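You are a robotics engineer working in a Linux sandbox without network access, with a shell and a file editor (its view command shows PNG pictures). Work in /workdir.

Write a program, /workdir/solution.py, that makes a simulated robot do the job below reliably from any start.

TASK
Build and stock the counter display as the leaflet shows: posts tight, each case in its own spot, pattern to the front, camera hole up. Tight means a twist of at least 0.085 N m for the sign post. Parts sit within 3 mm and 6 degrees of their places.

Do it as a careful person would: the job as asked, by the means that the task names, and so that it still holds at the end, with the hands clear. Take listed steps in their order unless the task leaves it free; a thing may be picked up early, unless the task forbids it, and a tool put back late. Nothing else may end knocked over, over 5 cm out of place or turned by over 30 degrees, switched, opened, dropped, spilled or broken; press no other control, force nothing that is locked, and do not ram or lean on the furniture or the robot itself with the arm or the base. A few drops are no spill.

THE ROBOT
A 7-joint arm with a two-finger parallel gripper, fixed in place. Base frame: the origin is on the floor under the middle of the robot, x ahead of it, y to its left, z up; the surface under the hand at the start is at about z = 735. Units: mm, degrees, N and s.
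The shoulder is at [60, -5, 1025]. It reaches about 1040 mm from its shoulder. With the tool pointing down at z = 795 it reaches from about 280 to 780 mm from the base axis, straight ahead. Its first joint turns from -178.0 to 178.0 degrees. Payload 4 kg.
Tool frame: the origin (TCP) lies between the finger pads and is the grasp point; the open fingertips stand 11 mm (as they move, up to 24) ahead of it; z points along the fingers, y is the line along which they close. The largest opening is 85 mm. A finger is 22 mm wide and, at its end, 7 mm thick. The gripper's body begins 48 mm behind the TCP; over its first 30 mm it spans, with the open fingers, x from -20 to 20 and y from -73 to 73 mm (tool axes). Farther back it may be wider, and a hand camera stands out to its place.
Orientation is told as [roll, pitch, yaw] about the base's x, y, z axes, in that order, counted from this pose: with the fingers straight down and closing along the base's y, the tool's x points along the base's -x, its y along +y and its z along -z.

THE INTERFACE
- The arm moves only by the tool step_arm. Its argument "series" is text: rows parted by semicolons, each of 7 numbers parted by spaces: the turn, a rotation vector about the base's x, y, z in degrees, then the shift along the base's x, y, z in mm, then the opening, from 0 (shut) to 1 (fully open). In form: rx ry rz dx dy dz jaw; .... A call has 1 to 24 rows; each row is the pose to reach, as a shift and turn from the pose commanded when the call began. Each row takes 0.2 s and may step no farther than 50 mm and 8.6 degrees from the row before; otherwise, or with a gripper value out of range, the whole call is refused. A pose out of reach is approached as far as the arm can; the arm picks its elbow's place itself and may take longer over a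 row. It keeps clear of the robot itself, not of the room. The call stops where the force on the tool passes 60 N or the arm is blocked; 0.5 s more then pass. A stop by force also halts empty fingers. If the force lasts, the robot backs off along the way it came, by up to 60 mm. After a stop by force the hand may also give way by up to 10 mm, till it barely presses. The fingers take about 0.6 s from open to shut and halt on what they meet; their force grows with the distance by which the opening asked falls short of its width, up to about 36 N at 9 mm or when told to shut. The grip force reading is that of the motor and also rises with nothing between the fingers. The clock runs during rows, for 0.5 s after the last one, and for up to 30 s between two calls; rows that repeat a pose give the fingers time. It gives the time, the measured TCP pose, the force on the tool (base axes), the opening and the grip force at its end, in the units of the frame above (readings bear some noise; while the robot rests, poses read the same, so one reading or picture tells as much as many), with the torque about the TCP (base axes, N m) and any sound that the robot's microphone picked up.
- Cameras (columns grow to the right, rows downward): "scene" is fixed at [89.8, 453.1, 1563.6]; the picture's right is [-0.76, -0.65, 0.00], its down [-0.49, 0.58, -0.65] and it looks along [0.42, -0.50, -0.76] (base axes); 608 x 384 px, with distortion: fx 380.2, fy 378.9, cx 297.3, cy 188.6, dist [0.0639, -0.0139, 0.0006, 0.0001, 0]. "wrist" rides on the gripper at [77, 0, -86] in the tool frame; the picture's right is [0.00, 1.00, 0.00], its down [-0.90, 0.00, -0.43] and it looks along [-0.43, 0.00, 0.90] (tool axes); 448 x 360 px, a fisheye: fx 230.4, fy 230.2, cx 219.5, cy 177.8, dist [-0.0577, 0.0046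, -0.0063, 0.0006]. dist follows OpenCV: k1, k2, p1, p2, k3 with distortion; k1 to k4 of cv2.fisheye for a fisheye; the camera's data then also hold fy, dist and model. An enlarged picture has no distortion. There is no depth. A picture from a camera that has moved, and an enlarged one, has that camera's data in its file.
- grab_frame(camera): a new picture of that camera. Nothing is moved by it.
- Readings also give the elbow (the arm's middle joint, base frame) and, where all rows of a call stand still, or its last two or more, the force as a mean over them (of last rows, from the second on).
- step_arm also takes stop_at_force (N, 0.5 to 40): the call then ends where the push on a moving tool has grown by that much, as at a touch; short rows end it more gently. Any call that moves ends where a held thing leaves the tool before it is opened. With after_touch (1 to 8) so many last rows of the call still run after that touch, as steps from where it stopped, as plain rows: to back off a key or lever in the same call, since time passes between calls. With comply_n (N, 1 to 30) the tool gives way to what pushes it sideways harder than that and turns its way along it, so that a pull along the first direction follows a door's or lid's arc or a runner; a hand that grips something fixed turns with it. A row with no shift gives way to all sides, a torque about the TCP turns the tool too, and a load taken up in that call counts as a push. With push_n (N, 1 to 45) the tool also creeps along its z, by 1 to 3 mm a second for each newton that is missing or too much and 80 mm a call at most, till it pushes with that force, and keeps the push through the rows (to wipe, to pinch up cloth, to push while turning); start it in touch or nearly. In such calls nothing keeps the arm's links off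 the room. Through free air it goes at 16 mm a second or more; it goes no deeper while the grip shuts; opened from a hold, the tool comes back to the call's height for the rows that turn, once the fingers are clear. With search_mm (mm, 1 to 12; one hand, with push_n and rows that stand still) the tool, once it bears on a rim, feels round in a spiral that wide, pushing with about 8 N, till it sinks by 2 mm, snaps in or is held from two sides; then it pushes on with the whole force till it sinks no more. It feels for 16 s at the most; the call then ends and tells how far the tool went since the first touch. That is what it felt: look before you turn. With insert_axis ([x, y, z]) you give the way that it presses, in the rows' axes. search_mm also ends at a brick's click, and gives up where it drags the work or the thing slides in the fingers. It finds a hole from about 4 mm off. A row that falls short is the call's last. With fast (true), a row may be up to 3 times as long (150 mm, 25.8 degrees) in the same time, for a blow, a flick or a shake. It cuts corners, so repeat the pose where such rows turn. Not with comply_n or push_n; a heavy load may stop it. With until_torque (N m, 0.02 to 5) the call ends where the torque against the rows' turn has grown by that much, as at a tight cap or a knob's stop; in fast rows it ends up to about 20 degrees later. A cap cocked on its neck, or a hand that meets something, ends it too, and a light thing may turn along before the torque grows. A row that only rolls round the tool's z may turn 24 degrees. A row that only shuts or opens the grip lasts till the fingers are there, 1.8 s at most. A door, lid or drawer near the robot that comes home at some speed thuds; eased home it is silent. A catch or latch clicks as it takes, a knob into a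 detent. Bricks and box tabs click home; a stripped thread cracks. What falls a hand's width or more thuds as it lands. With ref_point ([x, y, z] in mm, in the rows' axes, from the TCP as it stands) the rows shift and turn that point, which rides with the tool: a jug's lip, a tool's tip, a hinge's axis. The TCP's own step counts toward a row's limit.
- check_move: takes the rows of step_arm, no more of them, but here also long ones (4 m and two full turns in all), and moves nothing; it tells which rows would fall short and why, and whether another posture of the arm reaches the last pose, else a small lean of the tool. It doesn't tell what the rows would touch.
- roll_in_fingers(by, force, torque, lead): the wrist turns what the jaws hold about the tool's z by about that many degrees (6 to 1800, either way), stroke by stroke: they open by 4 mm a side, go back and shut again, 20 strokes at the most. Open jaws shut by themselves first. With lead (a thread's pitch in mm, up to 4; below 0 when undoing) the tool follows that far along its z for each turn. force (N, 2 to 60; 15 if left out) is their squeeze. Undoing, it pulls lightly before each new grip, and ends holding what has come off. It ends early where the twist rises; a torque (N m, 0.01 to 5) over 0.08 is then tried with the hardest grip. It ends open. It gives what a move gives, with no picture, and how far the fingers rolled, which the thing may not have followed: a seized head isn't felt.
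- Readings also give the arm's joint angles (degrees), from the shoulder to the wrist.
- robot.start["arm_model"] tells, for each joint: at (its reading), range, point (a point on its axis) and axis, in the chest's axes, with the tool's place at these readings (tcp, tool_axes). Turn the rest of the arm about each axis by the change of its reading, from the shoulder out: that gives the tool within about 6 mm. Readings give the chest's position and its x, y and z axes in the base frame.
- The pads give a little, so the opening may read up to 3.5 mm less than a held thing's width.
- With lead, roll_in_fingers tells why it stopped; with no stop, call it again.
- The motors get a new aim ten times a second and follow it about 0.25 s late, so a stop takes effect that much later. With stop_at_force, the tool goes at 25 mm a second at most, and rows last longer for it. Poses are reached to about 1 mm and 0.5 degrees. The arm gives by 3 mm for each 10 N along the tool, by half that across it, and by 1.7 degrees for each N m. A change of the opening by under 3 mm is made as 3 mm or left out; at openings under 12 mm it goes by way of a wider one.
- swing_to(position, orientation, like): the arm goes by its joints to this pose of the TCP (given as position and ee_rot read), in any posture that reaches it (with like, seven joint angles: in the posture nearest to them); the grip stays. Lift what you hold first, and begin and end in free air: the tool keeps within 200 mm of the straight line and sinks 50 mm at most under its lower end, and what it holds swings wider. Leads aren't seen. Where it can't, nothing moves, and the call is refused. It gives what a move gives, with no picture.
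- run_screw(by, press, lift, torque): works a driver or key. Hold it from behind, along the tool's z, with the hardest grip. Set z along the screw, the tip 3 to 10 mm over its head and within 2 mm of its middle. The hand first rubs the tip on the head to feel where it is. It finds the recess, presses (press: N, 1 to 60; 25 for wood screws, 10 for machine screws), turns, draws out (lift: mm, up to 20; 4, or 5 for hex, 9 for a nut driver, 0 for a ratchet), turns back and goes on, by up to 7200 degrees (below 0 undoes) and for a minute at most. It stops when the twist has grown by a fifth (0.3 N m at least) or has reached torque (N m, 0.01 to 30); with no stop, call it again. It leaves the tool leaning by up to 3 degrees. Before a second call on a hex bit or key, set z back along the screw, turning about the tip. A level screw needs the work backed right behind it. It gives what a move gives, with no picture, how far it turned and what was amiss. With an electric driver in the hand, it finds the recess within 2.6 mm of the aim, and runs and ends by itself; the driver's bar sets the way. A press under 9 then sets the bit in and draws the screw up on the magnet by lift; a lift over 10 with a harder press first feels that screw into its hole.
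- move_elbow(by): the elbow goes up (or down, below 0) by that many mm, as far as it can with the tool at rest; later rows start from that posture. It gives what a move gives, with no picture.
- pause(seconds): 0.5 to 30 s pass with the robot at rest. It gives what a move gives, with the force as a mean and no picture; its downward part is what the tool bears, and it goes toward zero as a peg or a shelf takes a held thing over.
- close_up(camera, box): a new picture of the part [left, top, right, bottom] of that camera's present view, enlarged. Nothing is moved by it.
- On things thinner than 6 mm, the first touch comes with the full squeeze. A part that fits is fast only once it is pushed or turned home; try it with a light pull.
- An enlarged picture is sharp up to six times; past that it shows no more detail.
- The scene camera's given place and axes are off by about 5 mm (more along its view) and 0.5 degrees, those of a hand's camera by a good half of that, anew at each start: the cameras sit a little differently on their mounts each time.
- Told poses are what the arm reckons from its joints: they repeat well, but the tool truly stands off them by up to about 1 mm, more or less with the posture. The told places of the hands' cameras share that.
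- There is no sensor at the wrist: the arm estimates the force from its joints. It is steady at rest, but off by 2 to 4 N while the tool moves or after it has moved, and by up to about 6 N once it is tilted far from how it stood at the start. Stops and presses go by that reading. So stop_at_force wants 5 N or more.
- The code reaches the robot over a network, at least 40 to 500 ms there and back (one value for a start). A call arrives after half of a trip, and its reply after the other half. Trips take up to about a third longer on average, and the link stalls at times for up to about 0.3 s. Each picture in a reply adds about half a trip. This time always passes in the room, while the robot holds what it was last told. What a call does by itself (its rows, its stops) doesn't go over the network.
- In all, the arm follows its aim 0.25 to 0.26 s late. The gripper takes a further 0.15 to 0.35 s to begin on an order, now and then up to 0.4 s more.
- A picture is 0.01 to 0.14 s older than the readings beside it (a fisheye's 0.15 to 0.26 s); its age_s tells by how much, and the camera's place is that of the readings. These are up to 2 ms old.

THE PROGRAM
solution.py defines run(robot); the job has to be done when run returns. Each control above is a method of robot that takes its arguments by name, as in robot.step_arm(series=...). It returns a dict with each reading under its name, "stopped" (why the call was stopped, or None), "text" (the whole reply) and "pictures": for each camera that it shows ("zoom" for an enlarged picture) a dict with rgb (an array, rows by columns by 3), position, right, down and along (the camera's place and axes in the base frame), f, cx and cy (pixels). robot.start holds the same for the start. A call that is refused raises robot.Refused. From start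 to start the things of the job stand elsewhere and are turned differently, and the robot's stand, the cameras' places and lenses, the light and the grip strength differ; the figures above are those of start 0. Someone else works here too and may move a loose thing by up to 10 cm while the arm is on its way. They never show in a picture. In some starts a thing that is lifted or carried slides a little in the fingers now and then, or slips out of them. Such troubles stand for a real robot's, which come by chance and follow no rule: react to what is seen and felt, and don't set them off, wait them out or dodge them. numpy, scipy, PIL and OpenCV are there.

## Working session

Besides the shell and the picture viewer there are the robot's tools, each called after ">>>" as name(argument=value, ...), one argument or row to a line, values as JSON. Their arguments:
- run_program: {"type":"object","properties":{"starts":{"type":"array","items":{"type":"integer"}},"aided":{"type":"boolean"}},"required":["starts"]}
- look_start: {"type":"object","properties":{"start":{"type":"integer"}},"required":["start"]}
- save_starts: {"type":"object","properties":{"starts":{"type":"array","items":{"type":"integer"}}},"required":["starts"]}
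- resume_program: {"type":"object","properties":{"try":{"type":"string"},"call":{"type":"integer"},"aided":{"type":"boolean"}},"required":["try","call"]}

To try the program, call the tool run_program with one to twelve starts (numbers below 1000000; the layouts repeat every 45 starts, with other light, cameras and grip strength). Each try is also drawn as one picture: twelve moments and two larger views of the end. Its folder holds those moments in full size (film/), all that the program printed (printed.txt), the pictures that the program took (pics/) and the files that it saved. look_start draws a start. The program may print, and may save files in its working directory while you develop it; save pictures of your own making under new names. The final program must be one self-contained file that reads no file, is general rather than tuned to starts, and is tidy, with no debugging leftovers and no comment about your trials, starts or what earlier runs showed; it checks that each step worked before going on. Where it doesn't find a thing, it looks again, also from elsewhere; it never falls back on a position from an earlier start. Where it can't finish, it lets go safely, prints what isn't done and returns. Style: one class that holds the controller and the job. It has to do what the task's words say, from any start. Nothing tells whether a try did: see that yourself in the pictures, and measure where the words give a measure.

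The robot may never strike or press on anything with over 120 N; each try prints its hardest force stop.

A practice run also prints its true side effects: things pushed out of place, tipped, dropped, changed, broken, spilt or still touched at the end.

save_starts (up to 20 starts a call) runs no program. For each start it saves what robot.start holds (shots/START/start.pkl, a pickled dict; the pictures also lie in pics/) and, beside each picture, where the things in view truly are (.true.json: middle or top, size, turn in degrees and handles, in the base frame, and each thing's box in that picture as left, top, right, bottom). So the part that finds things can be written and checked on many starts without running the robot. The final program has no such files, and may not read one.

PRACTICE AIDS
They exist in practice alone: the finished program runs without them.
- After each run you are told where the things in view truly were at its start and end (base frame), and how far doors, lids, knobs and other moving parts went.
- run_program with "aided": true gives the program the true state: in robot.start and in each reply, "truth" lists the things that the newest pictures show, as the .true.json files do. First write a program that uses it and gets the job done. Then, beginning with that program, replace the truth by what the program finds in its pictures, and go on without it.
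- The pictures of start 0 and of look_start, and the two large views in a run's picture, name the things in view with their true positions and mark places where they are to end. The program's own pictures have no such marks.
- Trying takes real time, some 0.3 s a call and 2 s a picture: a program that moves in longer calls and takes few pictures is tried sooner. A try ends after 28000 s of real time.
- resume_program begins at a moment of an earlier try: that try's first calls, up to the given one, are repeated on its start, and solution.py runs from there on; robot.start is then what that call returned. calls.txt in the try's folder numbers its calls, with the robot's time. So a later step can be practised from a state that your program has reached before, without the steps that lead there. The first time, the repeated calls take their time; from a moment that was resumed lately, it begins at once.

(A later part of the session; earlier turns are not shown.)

>>> run_program(
  starts=[40,41,42,43,44,110,111,112,113,114,115,116],
  aided=false,
)

```text
start 40: the program ran to its end; ended at 2481 s after 1020 calls; force stops 0; side effects: none; picture: runs/056_start40/film.png
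truly, at the start (base frame, mm): display plinth middle [425.0, -95.0, 756.0], turned -90.0 degrees; white riser middle [276.0, -328.0, 774.0], turned -143.0 degrees; white riser middle [280.0, -417.0, 774.0], turned -122.0 degrees; display shelf middle [270.0, -95.0, 749.0], turned -90.0 degrees; header sign middle [435.0, -450.0, 782.0], turned 0.0 degrees; yellow price card middle [360.0, -335.0, 770.0], turned -90.0 degrees; red offer card middle [410.0, -335.0, 770.0], turned -90.0 degrees; purple case holder middle [255.0, 145.0, 754.0], turned -90.0 degrees; teal wave phone case middle [403.0, 280.0, 822.0], turned -90.0 degrees; purple case holder middle [305.0, 145.0, 754.0], turned -90.0 degrees; orange dotted phone case middle [253.0, 280.0, 822.0], turned -90.0 degrees; purple case holder middle [355.0, 145.0, 754.0], turned -90.0 degrees; yellow star phone case middle [453.0, 280.0, 822.0], turned -90.0 degrees; purple case holder middle [405.0, 145.0, 754.0], turned -90.0 degrees; white heart phone case middle [303.0, 280.0, 822.0], turned -90.0 degrees; purple case holder middle [507.0, 124.0, 754.0], turned 6.0 degrees
truly, at the end (base frame, mm): display plinth middle [426.0, -94.0, 756.0], turned -90.0 degrees; white riser middle [453.0, 56.0, 792.0], turned 90.0 degrees; display shelf middle [454.0, -94.0, 827.0], turned 91.0 degrees; header sign middle [498.0, -93.0, 1019.0], turned 90.0 degrees; yellow price card middle [358.0, -20.0, 772.0], turned -90.0 degrees; red offer card middle [358.0, -170.0, 772.0], turned -90.0 degrees; purple case holder middle [397.0, -194.0, 772.0], turned 90.0 degrees; teal wave phone case middle [453.0, 7.0, 912.0], turned -89.0 degrees; purple case holder middle [396.0, -94.0, 772.0], turned -90.0 degrees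; orange dotted phone case middle [454.0, -95.0, 912.0], turned -90.0 degrees; purple case holder middle [396.0, 6.0, 772.0], turned 91.0 degrees; yellow star phone case middle [455.0, -195.0, 912.0], turned -90.0 degrees; purple case holder middle [455.0, -194.0, 842.0], turned -90.0 degrees; white heart phone case middle [396.0, 6.0, 842.0], turned -89.0 degrees; purple case holder middle [454.0, -94.0, 842.0], turned -90.0 degrees; blue flower phone case middle [396.0, -94.0, 842.0], turned -90.0 degrees
holder: the fingers met something
holder: the part was not seen from close by
holder: the part slipped out
case: the holder was not seen
holder: the part was not seen from close by
The display is built and stocked.

start 41: the program ran to its end; ended at 1947 s after 831 calls; force stops 0; side effects: none; picture: runs/056_start41/film.png
truly, at the start (base frame, mm): display plinth middle [425.0, -95.0, 756.0], turned -90.0 degrees; white riser middle [224.0, -275.0, 774.0], turned 4.0 degrees; white riser middle [243.0, -405.0, 774.0], turned -125.0 degrees; display shelf middle [270.0, -95.0, 749.0], turned -90.0 degrees; header sign middle [435.0, -450.0, 782.0], turned 0.0 degrees; yellow price card middle [360.0, -335.0, 770.0], turned -90.0 degrees; red offer card middle [410.0, -335.0, 770.0], turned -90.0 degrees; purple case holder middle [255.0, 145.0, 754.0], turned -90.0 degrees; teal wave phone case middle [403.0, 280.0, 822.0], turned -90.0 degrees; purple case holder middle [305.0, 145.0, 754.0], turned -90.0 degrees; orange dotted phone case middle [253.0, 280.0, 822.0], turned -90.0 degrees; purple case holder middle [355.0, 145.0, 754.0], turned -90.0 degrees; yellow star phone case middle [453.0, 280.0, 822.0], turned -90.0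 degrees; purple case holder middle [429.0, 139.0, 754.0], turned 175.0 degrees; white heart phone case middle [303.0, 280.0, 822.0], turned -90.0 degrees; purple case holder middle [589.0, 73.0, 751.0], turned 7.0 degrees
truly, at the end (base frame, mm): display plinth middle [428.0, -94.0, 756.0], turned -89.0 degrees; white riser middle [454.0, 57.0, 792.0], turned 91.0 degrees; display shelf middle [456.0, -93.0, 827.0], turned 91.0 degrees; header sign middle [499.0, -92.0, 1019.0], turned 91.0 degrees; yellow price card middle [358.0, -20.0, 772.0], turned -89.0 degrees; red offer card middle [361.0, -169.0, 772.0], turned -89.0 degrees; purple case holder middle [399.0, -194.0, 772.0], turned 91.0 degrees; teal wave phone case middle [455.0, 6.0, 912.0], turned -89.0 degrees; purple case holder middle [398.0, -94.0, 772.0], turned 91.0 degrees; orange dotted phone case middle [456.0, -92.0, 912.0], turned -89.0 degrees; purple case holder middle [396.0, 6.0, 772.0], turned 91.0 degrees; yellow star phone case middle [458.0, -192.0, 912.0], turned -90.0 degrees; purple case holder middle [458.0, -192.0, 842.0], turned -89.0 degrees; white heart phone case middle [396.0, 6.0, 842.0], turned -89.0 degrees; purple case holder middle [456.0, -93.0, 842.0], turned -89.0 degrees; blue flower phone case middle [397.0, -94.0, 842.0], turned -89.0 degrees
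The display is built and stocked.

start 42: the program ran to its end; ended at 1999 s after 822 calls; force stops 0; side effects: none; picture: runs/056_start42/film.png
truly, at the start (base frame, mm): display plinth middle [425.0, -45.0, 756.0], turned -90.0 degrees; white riser middle [238.0, -268.0, 774.0], turned -10.0 degrees; white riser middle [263.0, -386.0, 774.0], turned 10.0 degrees; display shelf middle [284.0, -42.0, 749.0], turned -86.0 degrees; header sign middle [435.0, -400.0, 782.0], turned 0.0 degrees; yellow price card middle [360.0, -285.0, 770.0], turned -90.0 degrees; red offer card middle [410.0, -285.0, 770.0], turned -90.0 degrees; purple case holder middle [241.0, 189.0, 754.0], turned -103.0 degrees; teal wave phone case middle [403.0, 330.0, 822.0], turned -90.0 degrees; purple case holder middle [305.0, 195.0, 754.0], turned -90.0 degrees; orange dotted phone case middle [253.0, 330.0, 822.0], turned -90.0 degrees; purple case holder middle [355.0, 195.0, 754.0], turned -90.0 degrees; yellow star phone case middle [453.0, 330.0, 822.0], turned -90.0 degrees; purple case holder middle [483.0, 228.0, 754.0], turned 164.0 degrees; white heart phone case middle [303.0, 330.0, 822.0], turned -90.0 degrees; purple case holder middle [612.0, 158.0, 748.0], turned -86.0 degrees
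truly, at the end (base frame, mm): display plinth middle [426.0, -45.0, 756.0], turned -90.0 degrees; white riser middle [454.0, 105.0, 792.0], turned 90.0 degrees; display shelf middle [454.0, -45.0, 827.0], turned 90.0 degrees; header sign middle [498.0, -45.0, 1019.0], turned 90.0 degrees; yellow price card middle [356.0, 30.0, 772.0], turned -90.0 degrees; red offer card middle [358.0, -120.0, 772.0], turned -90.0 degrees; purple case holder middle [396.0, -145.0, 772.0], turned 90.0 degrees; teal wave phone case middle [455.0, 55.0, 912.0], turned -90.0 degrees; purple case holder middle [396.0, -45.0, 772.0], turned -90.0 degrees; orange dotted phone case middle [454.0, -45.0, 912.0], turned -90.0 degrees; purple case holder middle [396.0, 55.0, 772.0], turned 90.0 degrees; yellow star phone case middle [454.0, -145.0, 912.0], turned -91.0 degrees; purple case holder middle [454.0, -145.0, 842.0], turned 89.0 degrees; white heart phone case middle [396.0, 55.0, 842.0], turned -90.0 degrees; purple case holder middle [455.0, 55.0, 842.0], turned 90.0 degrees; blue flower phone case middle [395.0, -45.0, 842.0], turned -90.0 degrees
holder: the fingers did not close on the part
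The display is built and stocked.

start 43: the program ran to its end; ended at 1844 s after 843 calls; force stops 0; side effects: none; picture: runs/056_start43/film.png
truly, at the start (base frame, mm): display plinth middle [481.0, 14.0, 756.0], turned -89.0 degrees; white riser middle [322.0, -336.0, 774.0], turned 109.0 degrees; white riser middle [339.0, -221.0, 774.0], turned -78.0 degrees; display shelf middle [326.0, 12.0, 749.0], turned -89.0 degrees; header sign middle [495.0, -341.0, 782.0], turned 1.0 degrees; yellow price card middle [419.0, -227.0, 770.0], turned -89.0 degrees; red offer card middle [469.0, -227.0, 770.0], turned -89.0 degrees; purple case holder middle [309.0, 252.0, 754.0], turned -89.0 degrees; teal wave phone case middle [456.0, 388.0, 822.0], turned -89.0 degrees; purple case holder middle [359.0, 252.0, 754.0], turned -89.0 degrees; orange dotted phone case middle [306.0, 387.0, 822.0], turned -89.0 degrees; purple case holder middle [409.0, 253.0, 754.0], turned -89.0 degrees; yellow star phone case middle [506.0, 389.0, 822.0], turned -89.0 degrees; purple case holder middle [459.0, 243.0, 754.0], turned -86.0 degrees; white heart phone case middle [356.0, 387.0, 822.0], turned -89.0 degrees; purple case holder middle [535.0, 248.0, 754.0], turned -115.0 degrees
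truly, at the end (base frame, mm): display plinth middle [483.0, 14.0, 756.0], turned -89.0 degrees; white riser middle [508.0, 165.0, 792.0], turned 91.0 degrees; display shelf middle [510.0, 15.0, 827.0], turned 91.0 degrees; header sign middle [554.0, 15.0, 1019.0], turned 91.0 degrees; yellow price card middle [413.0, 89.0, 772.0], turned -89.0 degrees; red offer card middle [415.0, -62.0, 772.0], turned -89.0 degrees; purple case holder middle [454.0, -86.0, 772.0], turned -89.0 degrees; teal wave phone case middle [509.0, 115.0, 912.0], turned -89.0 degrees; purple case holder middle [453.0, 13.0, 772.0], turned -89.0 degrees; orange dotted phone case middle [510.0, 16.0, 912.0], turned -89.0 degrees; purple case holder middle [451.0, 113.0, 772.0], turned 91.0 degrees; yellow star phone case middle [512.0, -85.0, 912.0], turned -89.0 degrees; purple case holder middle [512.0, -85.0, 842.0], turned -89.0 degrees; white heart phone case middle [451.0, 113.0, 842.0], turned -89.0 degrees; purple case holder middle [509.0, 115.0, 842.0], turned 91.0 degrees; blue flower phone case middle [452.0, 13.0, 842.0], turned -89.0 degrees
The display is built and stocked.

start 44: the program ran to its end; ended at 1866 s after 821 calls; force stops 0; side effects: none; picture: runs/056_start44/film.png
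truly, at the start (base frame, mm): display plinth middle [435.0, -24.0, 756.0], turned -90.0 degrees; white riser middle [232.0, -337.0, 774.0], turned -94.0 degrees; white riser middle [302.0, -251.0, 774.0], turned -136.0 degrees; display shelf middle [280.0, -23.0, 749.0], turned -90.0 degrees; header sign middle [444.0, -379.0, 782.0], turned 0.0 degrees; yellow price card middle [369.0, -264.0, 770.0], turned -90.0 degrees; red offer card middle [419.0, -264.0, 770.0], turned -90.0 degrees; purple case holder middle [266.0, 217.0, 754.0], turned -90.0 degrees; teal wave phone case middle [415.0, 351.0, 822.0], turned -90.0 degrees; purple case holder middle [316.0, 217.0, 754.0], turned -90.0 degrees; orange dotted phone case middle [265.0, 352.0, 822.0], turned -90.0 degrees; purple case holder middle [366.0, 217.0, 754.0], turned -90.0 degrees; yellow star phone case middle [465.0, 351.0, 822.0], turned -90.0 degrees; purple case holder middle [416.0, 216.0, 754.0], turned -90.0 degrees; white heart phone case middle [315.0, 352.0, 822.0], turned -90.0 degrees; purple case holder middle [670.0, 99.0, 748.0], turned 159.0 degrees
truly, at the end (base frame, mm): display plinth middle [437.0, -23.0, 756.0], turned -90.0 degrees; white riser middle [465.0, 127.0, 792.0], turned 90.0 degrees; display shelf middle [465.0, -22.0, 827.0], turned 90.0 degrees; header sign middle [509.0, -23.0, 1019.0], turned 90.0 degrees; yellow price card middle [368.0, 53.0, 772.0], turned -90.0 degrees; red offer card middle [369.0, -98.0, 772.0], turned -90.0 degrees; purple case holder middle [406.0, -123.0, 772.0], turned 90.0 degrees; teal wave phone case middle [464.0, 78.0, 912.0], turned -90.0 degrees; purple case holder middle [407.0, -23.0, 772.0], turned 90.0 degrees;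 orange dotted phone case middle [464.0, -22.0, 912.0], turned -90.0 degrees; purple case holder middle [407.0, 77.0, 772.0], turned 90.0 degrees; yellow star phone case middle [464.0, -122.0, 912.0], turned -91.0 degrees; purple case holder middle [464.0, -122.0, 842.0], turned -90.0 degrees; white heart phone case middle [407.0, 77.0, 842.0], turned -90.0 degrees; purple case holder middle [465.0, -22.0, 842.0], turned -90.0 degrees; blue flower phone case middle [406.0, -22.0, 842.0], turned -90.0 degrees
The display is built and stocked.

start 110: the program ran to its end; ended at 2348 s after 948 calls; force stops 0; side effects: none; picture: runs/056_start110/film.png
truly, at the start (base frame, mm): display plinth middle [425.0, -45.0, 756.0], turned -90.0 degrees; white riser middle [287.0, -415.0, 774.0], turned -105.0 degrees; white riser middle [247.0, -292.0, 774.0], turned 167.0 degrees; display shelf middle [270.0, -45.0, 749.0], turned -90.0 degrees; header sign middle [435.0, -400.0, 782.0], turned 0.0 degrees; yellow price card middle [360.0, -285.0, 770.0], turned -90.0 degrees; red offer card middle [410.0, -285.0, 770.0], turned -90.0 degrees; purple case holder middle [255.0, 195.0, 754.0], turned -90.0 degrees; teal wave phone case middle [403.0, 330.0, 822.0], turned -90.0 degrees; purple case holder middle [305.0, 195.0, 754.0], turned -90.0 degrees; orange dotted phone case middle [253.0, 330.0, 822.0], turned -90.0 degrees; purple case holder middle [355.0, 195.0, 754.0], turned -90.0 degrees; yellow star phone case middle [453.0, 330.0, 822.0], turned -90.0 degrees; purple case holder middle [405.0, 195.0, 754.0], turned -90.0 degrees; white heart phone case middle [303.0, 330.0, 822.0], turned -90.0 degrees; purple case holder middle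 [592.0, -64.0, 748.0], turned 96.0 degrees
truly, at the end (base frame, mm): display plinth middle [428.0, -45.0, 756.0], turned -89.0 degrees; white riser middle [454.0, 106.0, 792.0], turned -89.0 degrees; display shelf middle [456.0, -45.0, 827.0], turned 91.0 degrees; header sign middle [500.0, -44.0, 1019.0], turned 91.0 degrees; yellow price card middle [359.0, 30.0, 772.0], turned -89.0 degrees; red offer card middle [359.0, -121.0, 772.0], turned -89.0 degrees; purple case holder middle [397.0, 55.0, 772.0], turned -89.0 degrees; teal wave phone case middle [455.0, 56.0, 912.0], turned -89.0 degrees; purple case holder middle [457.0, -145.0, 842.0], turned -90.0 degrees; orange dotted phone case middle [456.0, -44.0, 912.0], turned -89.0 degrees; purple case holder middle [398.0, -145.0, 772.0], turned 91.0 degrees; yellow star phone case middle [457.0, -145.0, 912.0], turned -89.0 degrees; purple case holder middle [398.0, -45.0, 772.0], turned -90.0 degrees; white heart phone case middle [397.0, 55.0, 842.0], turned -89.0 degrees; purple case holder middle [456.0, -44.0, 842.0], turned 91.0 degrees; blue flower phone case middle [398.0, -45.0, 842.0], turned -90.0 degrees
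shelf: the part did not go in
The display is built and stocked.

start 111: the program ran to its end; ended at 2796 s after 1117 calls; force stops 0; side effects: none; picture: runs/056_start111/film.png
truly, at the start (base frame, mm): display plinth middle [475.0, 5.0, 756.0], turned -90.0 degrees; white riser middle [306.0, -236.0, 774.0], turned -119.0 degrees; white riser middle [270.0, -294.0, 774.0], turned -175.0 degrees; display shelf middle [320.0, 5.0, 749.0], turned -90.0 degrees; header sign middle [485.0, -350.0, 782.0], turned 0.0 degrees; yellow price card middle [410.0, -235.0, 770.0], turned -90.0 degrees; red offer card middle [460.0, -235.0, 770.0], turned -90.0 degrees; purple case holder middle [291.0, 237.0, 754.0], turned -88.0 degrees; teal wave phone case middle [453.0, 380.0, 822.0], turned -90.0 degrees; purple case holder middle [355.0, 245.0, 754.0], turned -90.0 degrees; orange dotted phone case middle [303.0, 380.0, 822.0], turned -90.0 degrees; purple case holder middle [405.0, 245.0, 754.0], turned -90.0 degrees; yellow star phone case middle [503.0, 380.0, 822.0], turned -90.0 degrees; purple case holder middle [455.0, 245.0, 754.0], turned -90.0 degrees; white heart phone case middle [353.0, 380.0, 822.0], turned -90.0 degrees; purple case holder middle [566.0, 207.0, 754.0], turned -161.0 degrees
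truly, at the end (base frame, mm): display plinth middle [475.0, 5.0, 756.0], turned -90.0 degrees; white riser middle [503.0, 155.0, 792.0], turned 90.0 degrees; white riser middle [503.0, -145.0, 792.0], turned 90.0 degrees; display shelf middle [503.0, 5.0, 827.0], turned 90.0 degrees; header sign middle [547.0, 6.0, 1019.0], turned 90.0 degrees; yellow price card middle [406.0, 80.0, 772.0], turned -90.0 degrees; red offer card middle [406.0, -70.0, 772.0], turned -90.0 degrees; purple case holder middle [445.0, 105.0, 772.0], turned 90.0 degrees; teal wave phone case middle [502.0, 104.0, 912.0], turned -90.0 degrees; purple case holder middle [503.0, -95.0, 842.0], turned -90.0 degrees; orange dotted phone case middle [303.0, 380.0, 822.0], turned -90.0 degrees; purple case holder middle [446.0, -94.0, 772.0], turned 90.0 degrees; yellow star phone case middle [503.0, -95.0, 912.0], turned -90.0 degrees; purple case holder middle [446.0, 6.0, 772.0], turned -90.0 degrees; white heart phone case middle [445.0, 105.0, 842.0], turned -90.0 degrees; purple case holder middle [502.0, 105.0, 842.0], turned -90.0 degrees
post: the part slid down
holder: the part was not seen in the hand
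holder: the part was not seen in the hand
holder: the part was not seen in the hand
holder: the part was not seen in the hand
holder: the part was not seen in the hand
holder: the part was not seen in the hand
holder: the part was not seen in the hand
case: the holder was not seen
holder: the part was not seen from close by
case: the part was not seen from close by
case: the part cannot be gripped where it lies
case: the part cannot be gripped where it lies
case: the part cannot be gripped where it lies
case: the part cannot be gripped where it lies
case: the part cannot be gripped where it lies
Not done: step 7 (holder), step 14 (case), step 17 (case)

start 112: the program ran to its end; ended at 2034 s after 808 calls; force stops 0; side effects: none; picture: runs/056_start112/film.png
truly, at the start (base frame, mm): display plinth middle [330.0, 418.0, 756.0], turned -45.0 degrees; white riser middle [476.0, 94.0, 774.0], turned 141.0 degrees; display shelf middle [220.0, 265.0, 749.0], turned 138.0 degrees; header sign middle [589.0, 176.0, 782.0], turned 45.0 degrees; yellow price card middle [455.0, 203.0, 770.0], turned -45.0 degrees; red offer card middle [490.0, 239.0, 770.0], turned -45.0 degrees; purple case holder middle [40.0, 466.0, 754.0], turned -45.0 degrees; teal wave phone case middle [48.0, 666.0, 822.0], turned -45.0 degrees; purple case holder middle [75.0, 502.0, 754.0], turned -45.0 degrees; orange dotted phone case middle [-58.0, 560.0, 822.0], turned -45.0 degrees; purple case holder middle [110.0, 537.0, 754.0], turned -45.0 degrees; yellow star phone case middle [83.0, 702.0, 822.0], turned -45.0 degrees; purple case holder middle [145.0, 573.0, 754.0], turned -45.0 degrees; white heart phone case middle [-23.0, 595.0, 822.0], turned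 -45.0 degrees; purple case holder middle [436.0, 656.0, 748.0], turned -91.0 degrees; blue flower phone case middle [118.0, 737.0, 822.0], turned -45.0 degrees
truly, at the end (base frame, mm): display plinth middle [330.0, 419.0, 756.0], turned -45.0 degrees; white riser middle [243.0, 545.0, 792.0], turned -45.0 degrees; display shelf middle [350.0, 439.0, 827.0], turned -45.0 degrees; header sign middle [381.0, 470.0, 1019.0], turned 135.0 degrees; yellow price card middle [228.0, 423.0, 772.0], turned -45.0 degrees; red offer card middle [335.0, 318.0, 772.0], turned -45.0 degrees; purple case holder middle [421.0, 368.0, 842.0], turned -45.0 degrees; teal wave phone case middle [279.0, 510.0, 912.0], turned -45.0 degrees; purple case holder middle [380.0, 327.0, 772.0], turned 135.0 degrees; orange dotted phone case middle [350.0, 439.0, 912.0], turned -45.0 degrees; purple case holder middle [309.0, 398.0, 772.0], turned -45.0 degrees; yellow star phone case middle [422.0, 369.0, 912.0], turned -45.0 degrees; purple case holder middle [238.0, 468.0, 772.0], turned -45.0 degrees; white heart phone case middle [238.0, 468.0, 842.0], turned -45.0 degrees; purple case holder middle [350.0, 439.0, 842.0], turned -45.0 degrees; blue flower phone case middle [309.0, 397.0, 842.0], turned -45.0 degrees
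The display is built and stocked.

start 113: the program ran to its end; ended at 2350 s after 996 calls; force stops 0; side effects: none; picture: runs/056_start113/film.png
truly, at the start (base frame, mm): display plinth middle [403.0, 339.0, 756.0], turned -45.0 degrees; white riser middle [437.0, 58.0, 774.0], turned 156.0 degrees; white riser middle [514.0, -23.0, 774.0], turned -158.0 degrees; display shelf middle [293.0, 230.0, 749.0], turned -45.0 degrees; header sign middle [661.0, 95.0, 782.0], turned 45.0 degrees; yellow price card middle [527.0, 124.0, 770.0], turned -45.0 degrees; red offer card middle [562.0, 159.0, 770.0], turned -45.0 degrees; purple case holder middle [113.0, 389.0, 754.0], turned -45.0 degrees; teal wave phone case middle [122.0, 589.0, 822.0], turned -45.0 degrees; purple case holder middle [148.0, 424.0, 754.0], turned -45.0 degrees; orange dotted phone case middle [16.0, 483.0, 822.0], turned -45.0 degrees; purple case holder middle [184.0, 460.0, 754.0], turned -45.0 degrees; yellow star phone case middle [158.0, 624.0, 822.0], turned -45.0 degrees; purple case holder middle [219.0, 495.0, 754.0], turned -45.0 degrees; white heart phone case middle [51.0, 518.0, 822.0], turned -45.0 degrees; purple case holder middle [384.0, 635.0, 748.0], turned 113.0 degrees
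truly, at the end (base frame, mm): display plinth middle [403.0, 341.0, 756.0], turned -45.0 degrees; white riser middle [317.0, 467.0, 792.0], turned -45.0 degrees; display shelf middle [423.0, 361.0, 827.0], turned 135.0 degrees; header sign middle [453.0, 392.0, 1019.0], turned 135.0 degrees; yellow price card middle [460.0, 125.0, 750.0], turned -48.0 degrees; red offer card middle [409.0, 239.0, 772.0], turned -45.0 degrees; purple case holder middle [311.0, 390.0, 772.0], turned 135.0 degrees; teal wave phone case middle [352.0, 431.0, 912.0], turned -45.0 degrees; purple case holder middle [494.0, 290.0, 842.0], turned -45.0 degrees; orange dotted phone case middle [423.0, 361.0, 912.0], turned -45.0 degrees; purple case holder middle [453.0, 249.0, 772.0], turned -46.0 degrees; yellow star phone case middle [493.0, 289.0, 912.0], turned -45.0 degrees; purple case holder middle [382.0, 320.0, 772.0], turned 135.0 degrees; white heart phone case middle [312.0, 390.0, 842.0], turned -45.0 degrees; purple case holder middle [423.0, 361.0, 842.0], turned -45.0 degrees; blue flower phone case middle [382.0, 319.0, 842.0], turned -45.0 degrees
holder: the fingers met something
case: the rack was not seen
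card: the part slipped out
card: the part cannot be gripped where it lies
card: the part cannot be gripped where it lies
card: the part cannot be gripped where it lies
card: the part cannot be gripped where it lies
card: the part cannot be gripped where it lies
card: the part cannot be gripped where it lies
Not done: step 19 (card)

start 114: the program ran to its end; ended at 2217 s after 929 calls; force stops 0; side effects: none; picture: runs/056_start114/film.png
truly, at the start (base frame, mm): display plinth middle [504.0, 316.0, 756.0], turned -44.0 degrees; white riser middle [549.0, -18.0, 774.0], turned 45.0 degrees; white riser middle [604.0, -52.0, 774.0], turned -94.0 degrees; display shelf middle [396.0, 205.0, 749.0], turned -44.0 degrees; header sign middle [765.0, 74.0, 782.0], turned 46.0 degrees; yellow price card middle [630.0, 101.0, 770.0], turned -44.0 degrees; red offer card middle [665.0, 137.0, 770.0], turned -44.0 degrees; purple case holder middle [214.0, 363.0, 754.0], turned -44.0 degrees; teal wave phone case middle [221.0, 563.0, 822.0], turned -44.0 degrees; purple case holder middle [249.0, 398.0, 754.0], turned -44.0 degrees; orange dotted phone case middle [116.0, 456.0, 822.0], turned -44.0 degrees; purple case holder middle [284.0, 434.0, 754.0], turned -44.0 degrees; yellow star phone case middle [256.0, 598.0, 822.0], turned -44.0 degrees; purple case holder middle [319.0, 470.0, 754.0], turned -44.0 degrees; white heart phone case middle [151.0, 491.0, 822.0], turned -44.0 degrees; purple case holder middle [577.0, 442.0, 752.0], turned 99.0 degrees
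truly, at the end (base frame, mm): display plinth middle [505.0, 317.0, 756.0], turned -44.0 degrees; white riser middle [416.0, 441.0, 792.0], turned 136.0 degrees; white riser middle [632.0, 233.0, 792.0], turned 136.0 degrees; display shelf middle [524.0, 337.0, 827.0], turned 136.0 degrees; header sign middle [554.0, 369.0, 1019.0], turned 136.0 degrees; yellow price card middle [405.0, 321.0, 772.0], turned -44.0 degrees; red offer card middle [511.0, 215.0, 772.0], turned -44.0 degrees; purple case holder middle [597.0, 267.0, 842.0], turned -44.0 degrees; teal wave phone case middle [452.0, 405.0, 912.0], turned -43.0 degrees; purple case holder middle [524.0, 336.0, 842.0], turned 136.0 degrees; orange dotted phone case middle [524.0, 336.0, 912.0], turned -44.0 degrees; purple case holder middle [412.0, 365.0, 772.0], turned -44.0 degrees; yellow star phone case middle [596.0, 267.0, 912.0], turned -44.0 degrees; purple case holder middle [484.0, 296.0, 772.0], turned -44.0 degrees; white heart phone case middle [412.0, 365.0, 842.0], turned -44.0 degrees; purple case holder middle [453.0, 406.0, 842.0], turned -43.0 degrees
shelf: the fingers met something
shelf: the part is not where it was left
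The display is built and stocked.

start 115: the program ran to its end; ended at 1753 s after 775 calls; force stops 0; side effects: none; picture: runs/056_start115/film.png
truly, at the start (base frame, mm): display plinth middle [475.0, 5.0, 756.0], turned -90.0 degrees; white riser middle [303.0, -239.0, 774.0], turned -47.0 degrees; white riser middle [336.0, -304.0, 774.0], turned 14.0 degrees; display shelf middle [320.0, 5.0, 749.0], turned -90.0 degrees; header sign middle [485.0, -350.0, 782.0], turned 0.0 degrees; yellow price card middle [410.0, -235.0, 770.0], turned -90.0 degrees; red offer card middle [460.0, -235.0, 770.0], turned -90.0 degrees; purple case holder middle [305.0, 245.0, 754.0], turned -90.0 degrees; teal wave phone case middle [453.0, 380.0, 822.0], turned -90.0 degrees; purple case holder middle [355.0, 245.0, 754.0], turned -90.0 degrees; orange dotted phone case middle [303.0, 380.0, 822.0], turned -90.0 degrees; purple case holder middle [405.0, 245.0, 754.0], turned -90.0 degrees; yellow star phone case middle [503.0, 380.0, 822.0], turned -90.0 degrees; purple case holder middle [455.0, 245.0, 754.0], turned -90.0 degrees; white heart phone case middle [353.0, 380.0, 822.0], turned -90.0 degrees; purple case holder middle [505.0, 245.0, 754.0], turned -90.0 degrees
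truly, at the end (base frame, mm): display plinth middle [478.0, 5.0, 756.0], turned -89.0 degrees; white riser middle [504.0, 155.0, 792.0], turned 91.0 degrees; display shelf middle [507.0, 5.0, 827.0], turned 91.0 degrees; header sign middle [550.0, 6.0, 1019.0], turned 91.0 degrees; yellow price card middle [409.0, 80.0, 772.0], turned -89.0 degrees; red offer card middle [411.0, -71.0, 772.0], turned -89.0 degrees; purple case holder middle [450.0, -95.0, 772.0], turned -89.0 degrees; teal wave phone case middle [505.0, 105.0, 912.0], turned -88.0 degrees; purple case holder middle [448.0, 5.0, 772.0], turned -89.0 degrees; orange dotted phone case middle [507.0, 4.0, 912.0], turned -89.0 degrees; purple case holder middle [446.0, 105.0, 772.0], turned -89.0 degrees; yellow star phone case middle [509.0, -95.0, 912.0], turned -90.0 degrees; purple case holder middle [509.0, -95.0, 842.0], turned -89.0 degrees; white heart phone case middle [446.0, 105.0, 842.0], turned -89.0 degrees; purple case holder middle [507.0, 5.0, 842.0], turned 91.0 degrees; blue flower phone case middle [448.0, 5.0, 842.0], turned -89.0 degrees
The display is built and stocked.

start 116: the program ran to its end; ended at 2064 s after 877 calls; force stops 0; side effects: none; picture: runs/056_start116/film.png
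truly, at the start (base frame, mm): display plinth middle [474.0, 269.0, 756.0], turned -45.0 degrees; white riser middle [484.0, 0.0, 774.0], turned -34.0 degrees; white riser middle [521.0, -62.0, 774.0], turned 169.0 degrees; display shelf middle [371.0, 173.0, 749.0], turned -45.0 degrees; header sign middle [732.0, 25.0, 782.0], turned 45.0 degrees; yellow price card middle [598.0, 53.0, 770.0], turned -45.0 degrees; red offer card middle [633.0, 88.0, 770.0], turned -45.0 degrees; purple case holder middle [184.0, 318.0, 754.0], turned -45.0 degrees; teal wave phone case middle [193.0, 518.0, 822.0], turned -45.0 degrees; purple case holder middle [219.0, 354.0, 754.0], turned -45.0 degrees; orange dotted phone case middle [87.0, 412.0, 822.0], turned -45.0 degrees; purple case holder middle [255.0, 389.0, 754.0], turned -45.0 degrees; yellow star phone case middle [228.0, 553.0, 822.0], turned -45.0 degrees; purple case holder middle [290.0, 424.0, 754.0], turned -45.0 degrees; white heart phone case middle [122.0, 447.0, 822.0], turned -45.0 degrees; purple case holder middle [325.0, 460.0, 754.0], turned -45.0 degrees
truly, at the end (base frame, mm): display plinth middle [476.0, 272.0, 756.0], turned -44.0 degrees; white riser middle [388.0, 396.0, 792.0], turned 136.0 degrees; display shelf middle [495.0, 292.0, 827.0], turned 136.0 degrees; header sign middle [526.0, 323.0, 1019.0], turned 136.0 degrees; yellow price card middle [375.0, 275.0, 772.0], turned -44.0 degrees; red offer card middle [483.0, 170.0, 772.0], turned -44.0 degrees; purple case holder middle [567.0, 222.0, 842.0], turned -45.0 degrees; teal wave phone case middle [424.0, 362.0, 912.0], turned -44.0 degrees; purple case holder middle [496.0, 291.0, 842.0], turned 135.0 degrees; orange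 dotted phone case middle [495.0, 291.0, 912.0], turned -45.0 degrees; purple case holder middle [455.0, 250.0, 772.0], turned -44.0 degrees; yellow star phone case middle [567.0, 222.0, 912.0], turned -45.0 degrees; purple case holder middle [384.0, 320.0, 772.0], turned -44.0 degrees; white heart phone case middle [384.0, 320.0, 842.0], turned -44.0 degrees; purple case holder middle [527.0, 181.0, 772.0], turned 135.0 degrees; blue flower phone case middle [455.0, 250.0, 842.0], turned -44.0 degrees
riser: the part slipped out
holder: the part slipped out
The display is built and stocked.
```

View /workdir/runs/056_start111/film.png

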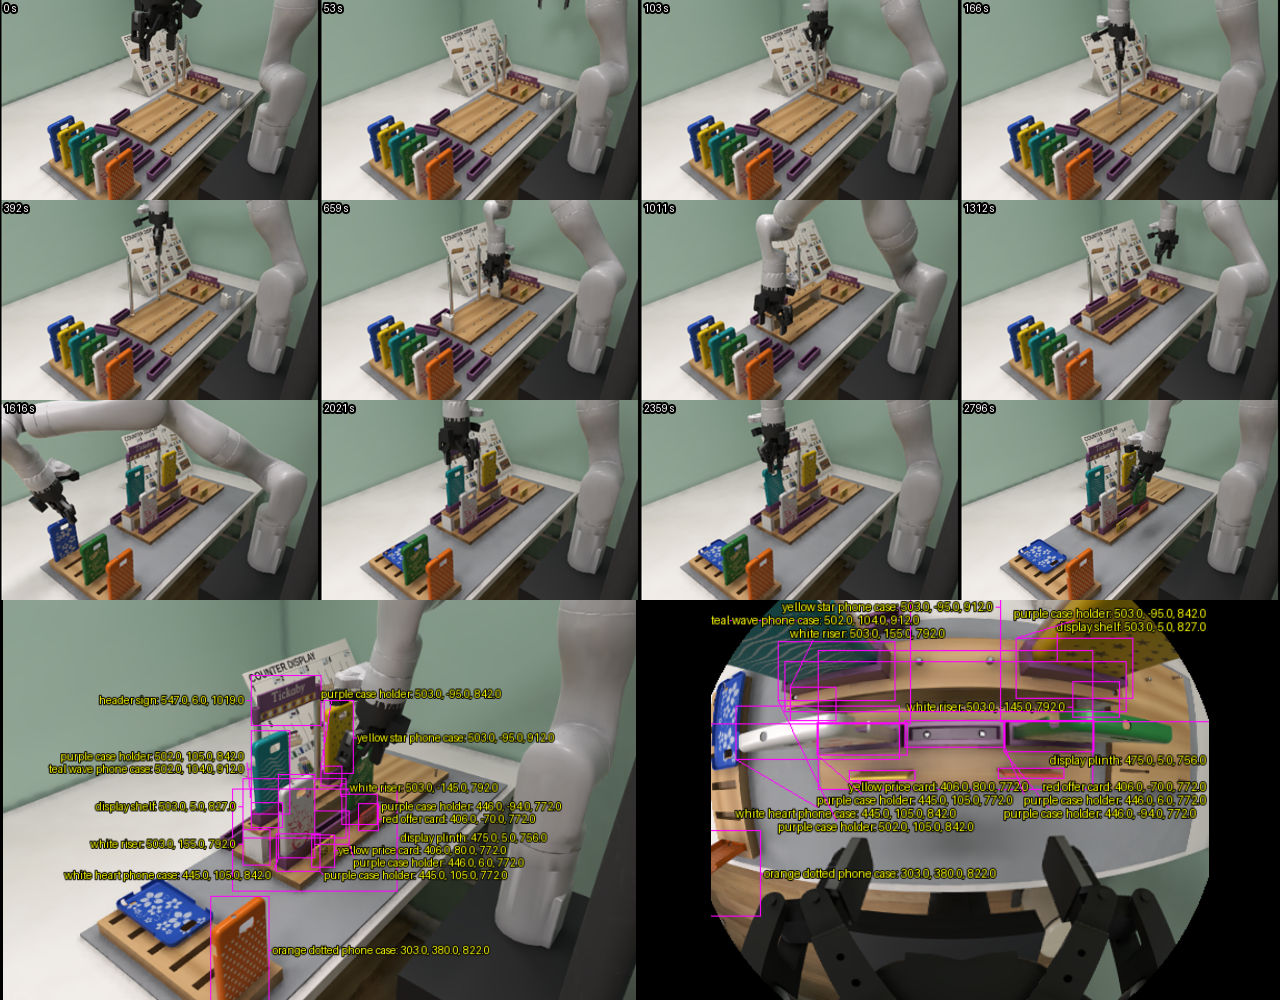

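View /workdir/runs/056_start113/film.png

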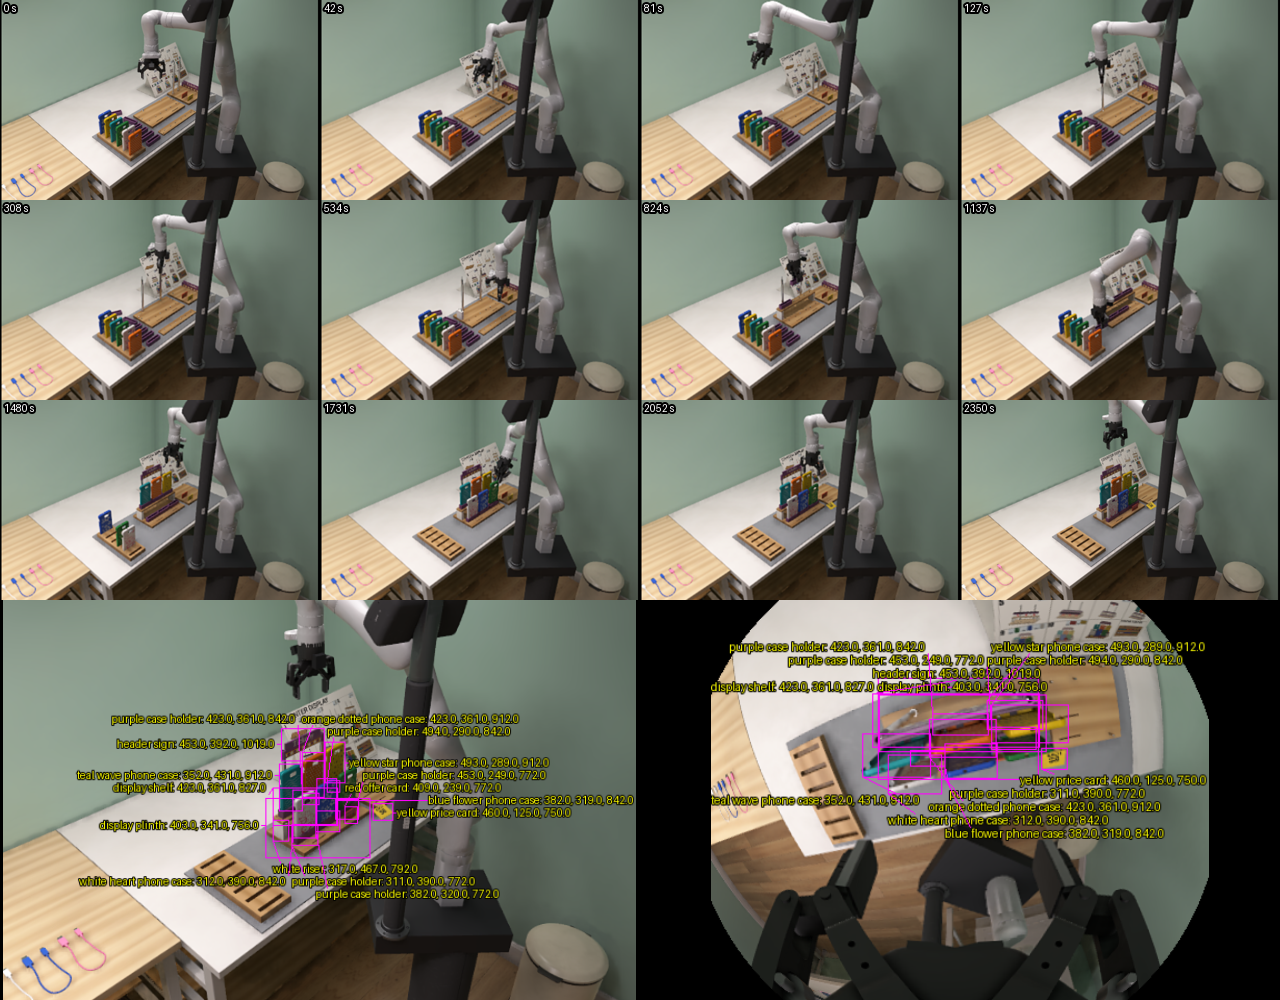

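```bash
cd /workdir; cp solution.py dev/solution_v055.py; cp -r dev/src dev/src_bak15; wc -l dev/src/*; cat dev/mk.sh dev/fin.sh; ls runs/056_start111/pics | wc -l; ls runs/056_start111/pics | head -5
```

```text
   167 dev/src/a_geom.py
   148 dev/src/b_shapes.py
   195 dev/src/c_vision.py
   104 dev/src/d_job.py
   388 dev/src/e_class.py
   275 dev/src/f_1find.py
   180 dev/src/f_2plan.py
   334 dev/src/f_3act.py
   100 dev/src/f_4job.py
   191 dev/src/harness.py
    10 dev/src/main_all.py
    17 dev/src/main_collect.py
    15 dev/src/main_drop.py
     4 dev/src/main_final.py
    23 dev/src/main_photo.py
    16 dev/src/main_post.py
    34 dev/src/main_post2.py
     6 dev/src/main_prep.py
    14 dev/src/main_res.py
    13 dev/src/main_sel.py
    13 dev/src/main_steps.py
    28 dev/src/main_trim.py
    27 dev/src/main_win.py
    46 dev/src/main_win2.py
    21 dev/src/main_x.py
  2369 total
#!/bin/sh
# usage: mk.sh main.py  -> solution.py
cd /workdir/dev/src
cat a_geom.py b_shapes.py c_vision.py d_job.py e_class.py f_*.py harness.py > ../lib.py 2>/dev/null
[ -n "$1" ] && cat ../lib.py $1 > /workdir/solution.py
python -c "import ast;ast.parse(open('/workdir/solution.py').read())"
#!/bin/bash
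cd /workdir/dev/src
python - <<'P'
r = lambda f: open(f).read().strip('\n')
top = '\n\n\n'.join(r(f) for f in ('a_geom.py', 'b_shapes.py', 'c_vision.py', 'd_job.py'))
cls = '\n\n'.join(r(f) for f in ('e_class.py', 'f_1find.py', 'f_2plan.py', 'f_3act.py', 'f_4job.py'))
open('/workdir/solution.py', 'w').write(top + '\n\n\n' + cls + '\n\n\n' + r('main_final.py') + '\n')
P
716
000_scene.json
000_scene.png
000_wrist.json
000_wrist.png
004_wrist.json
```

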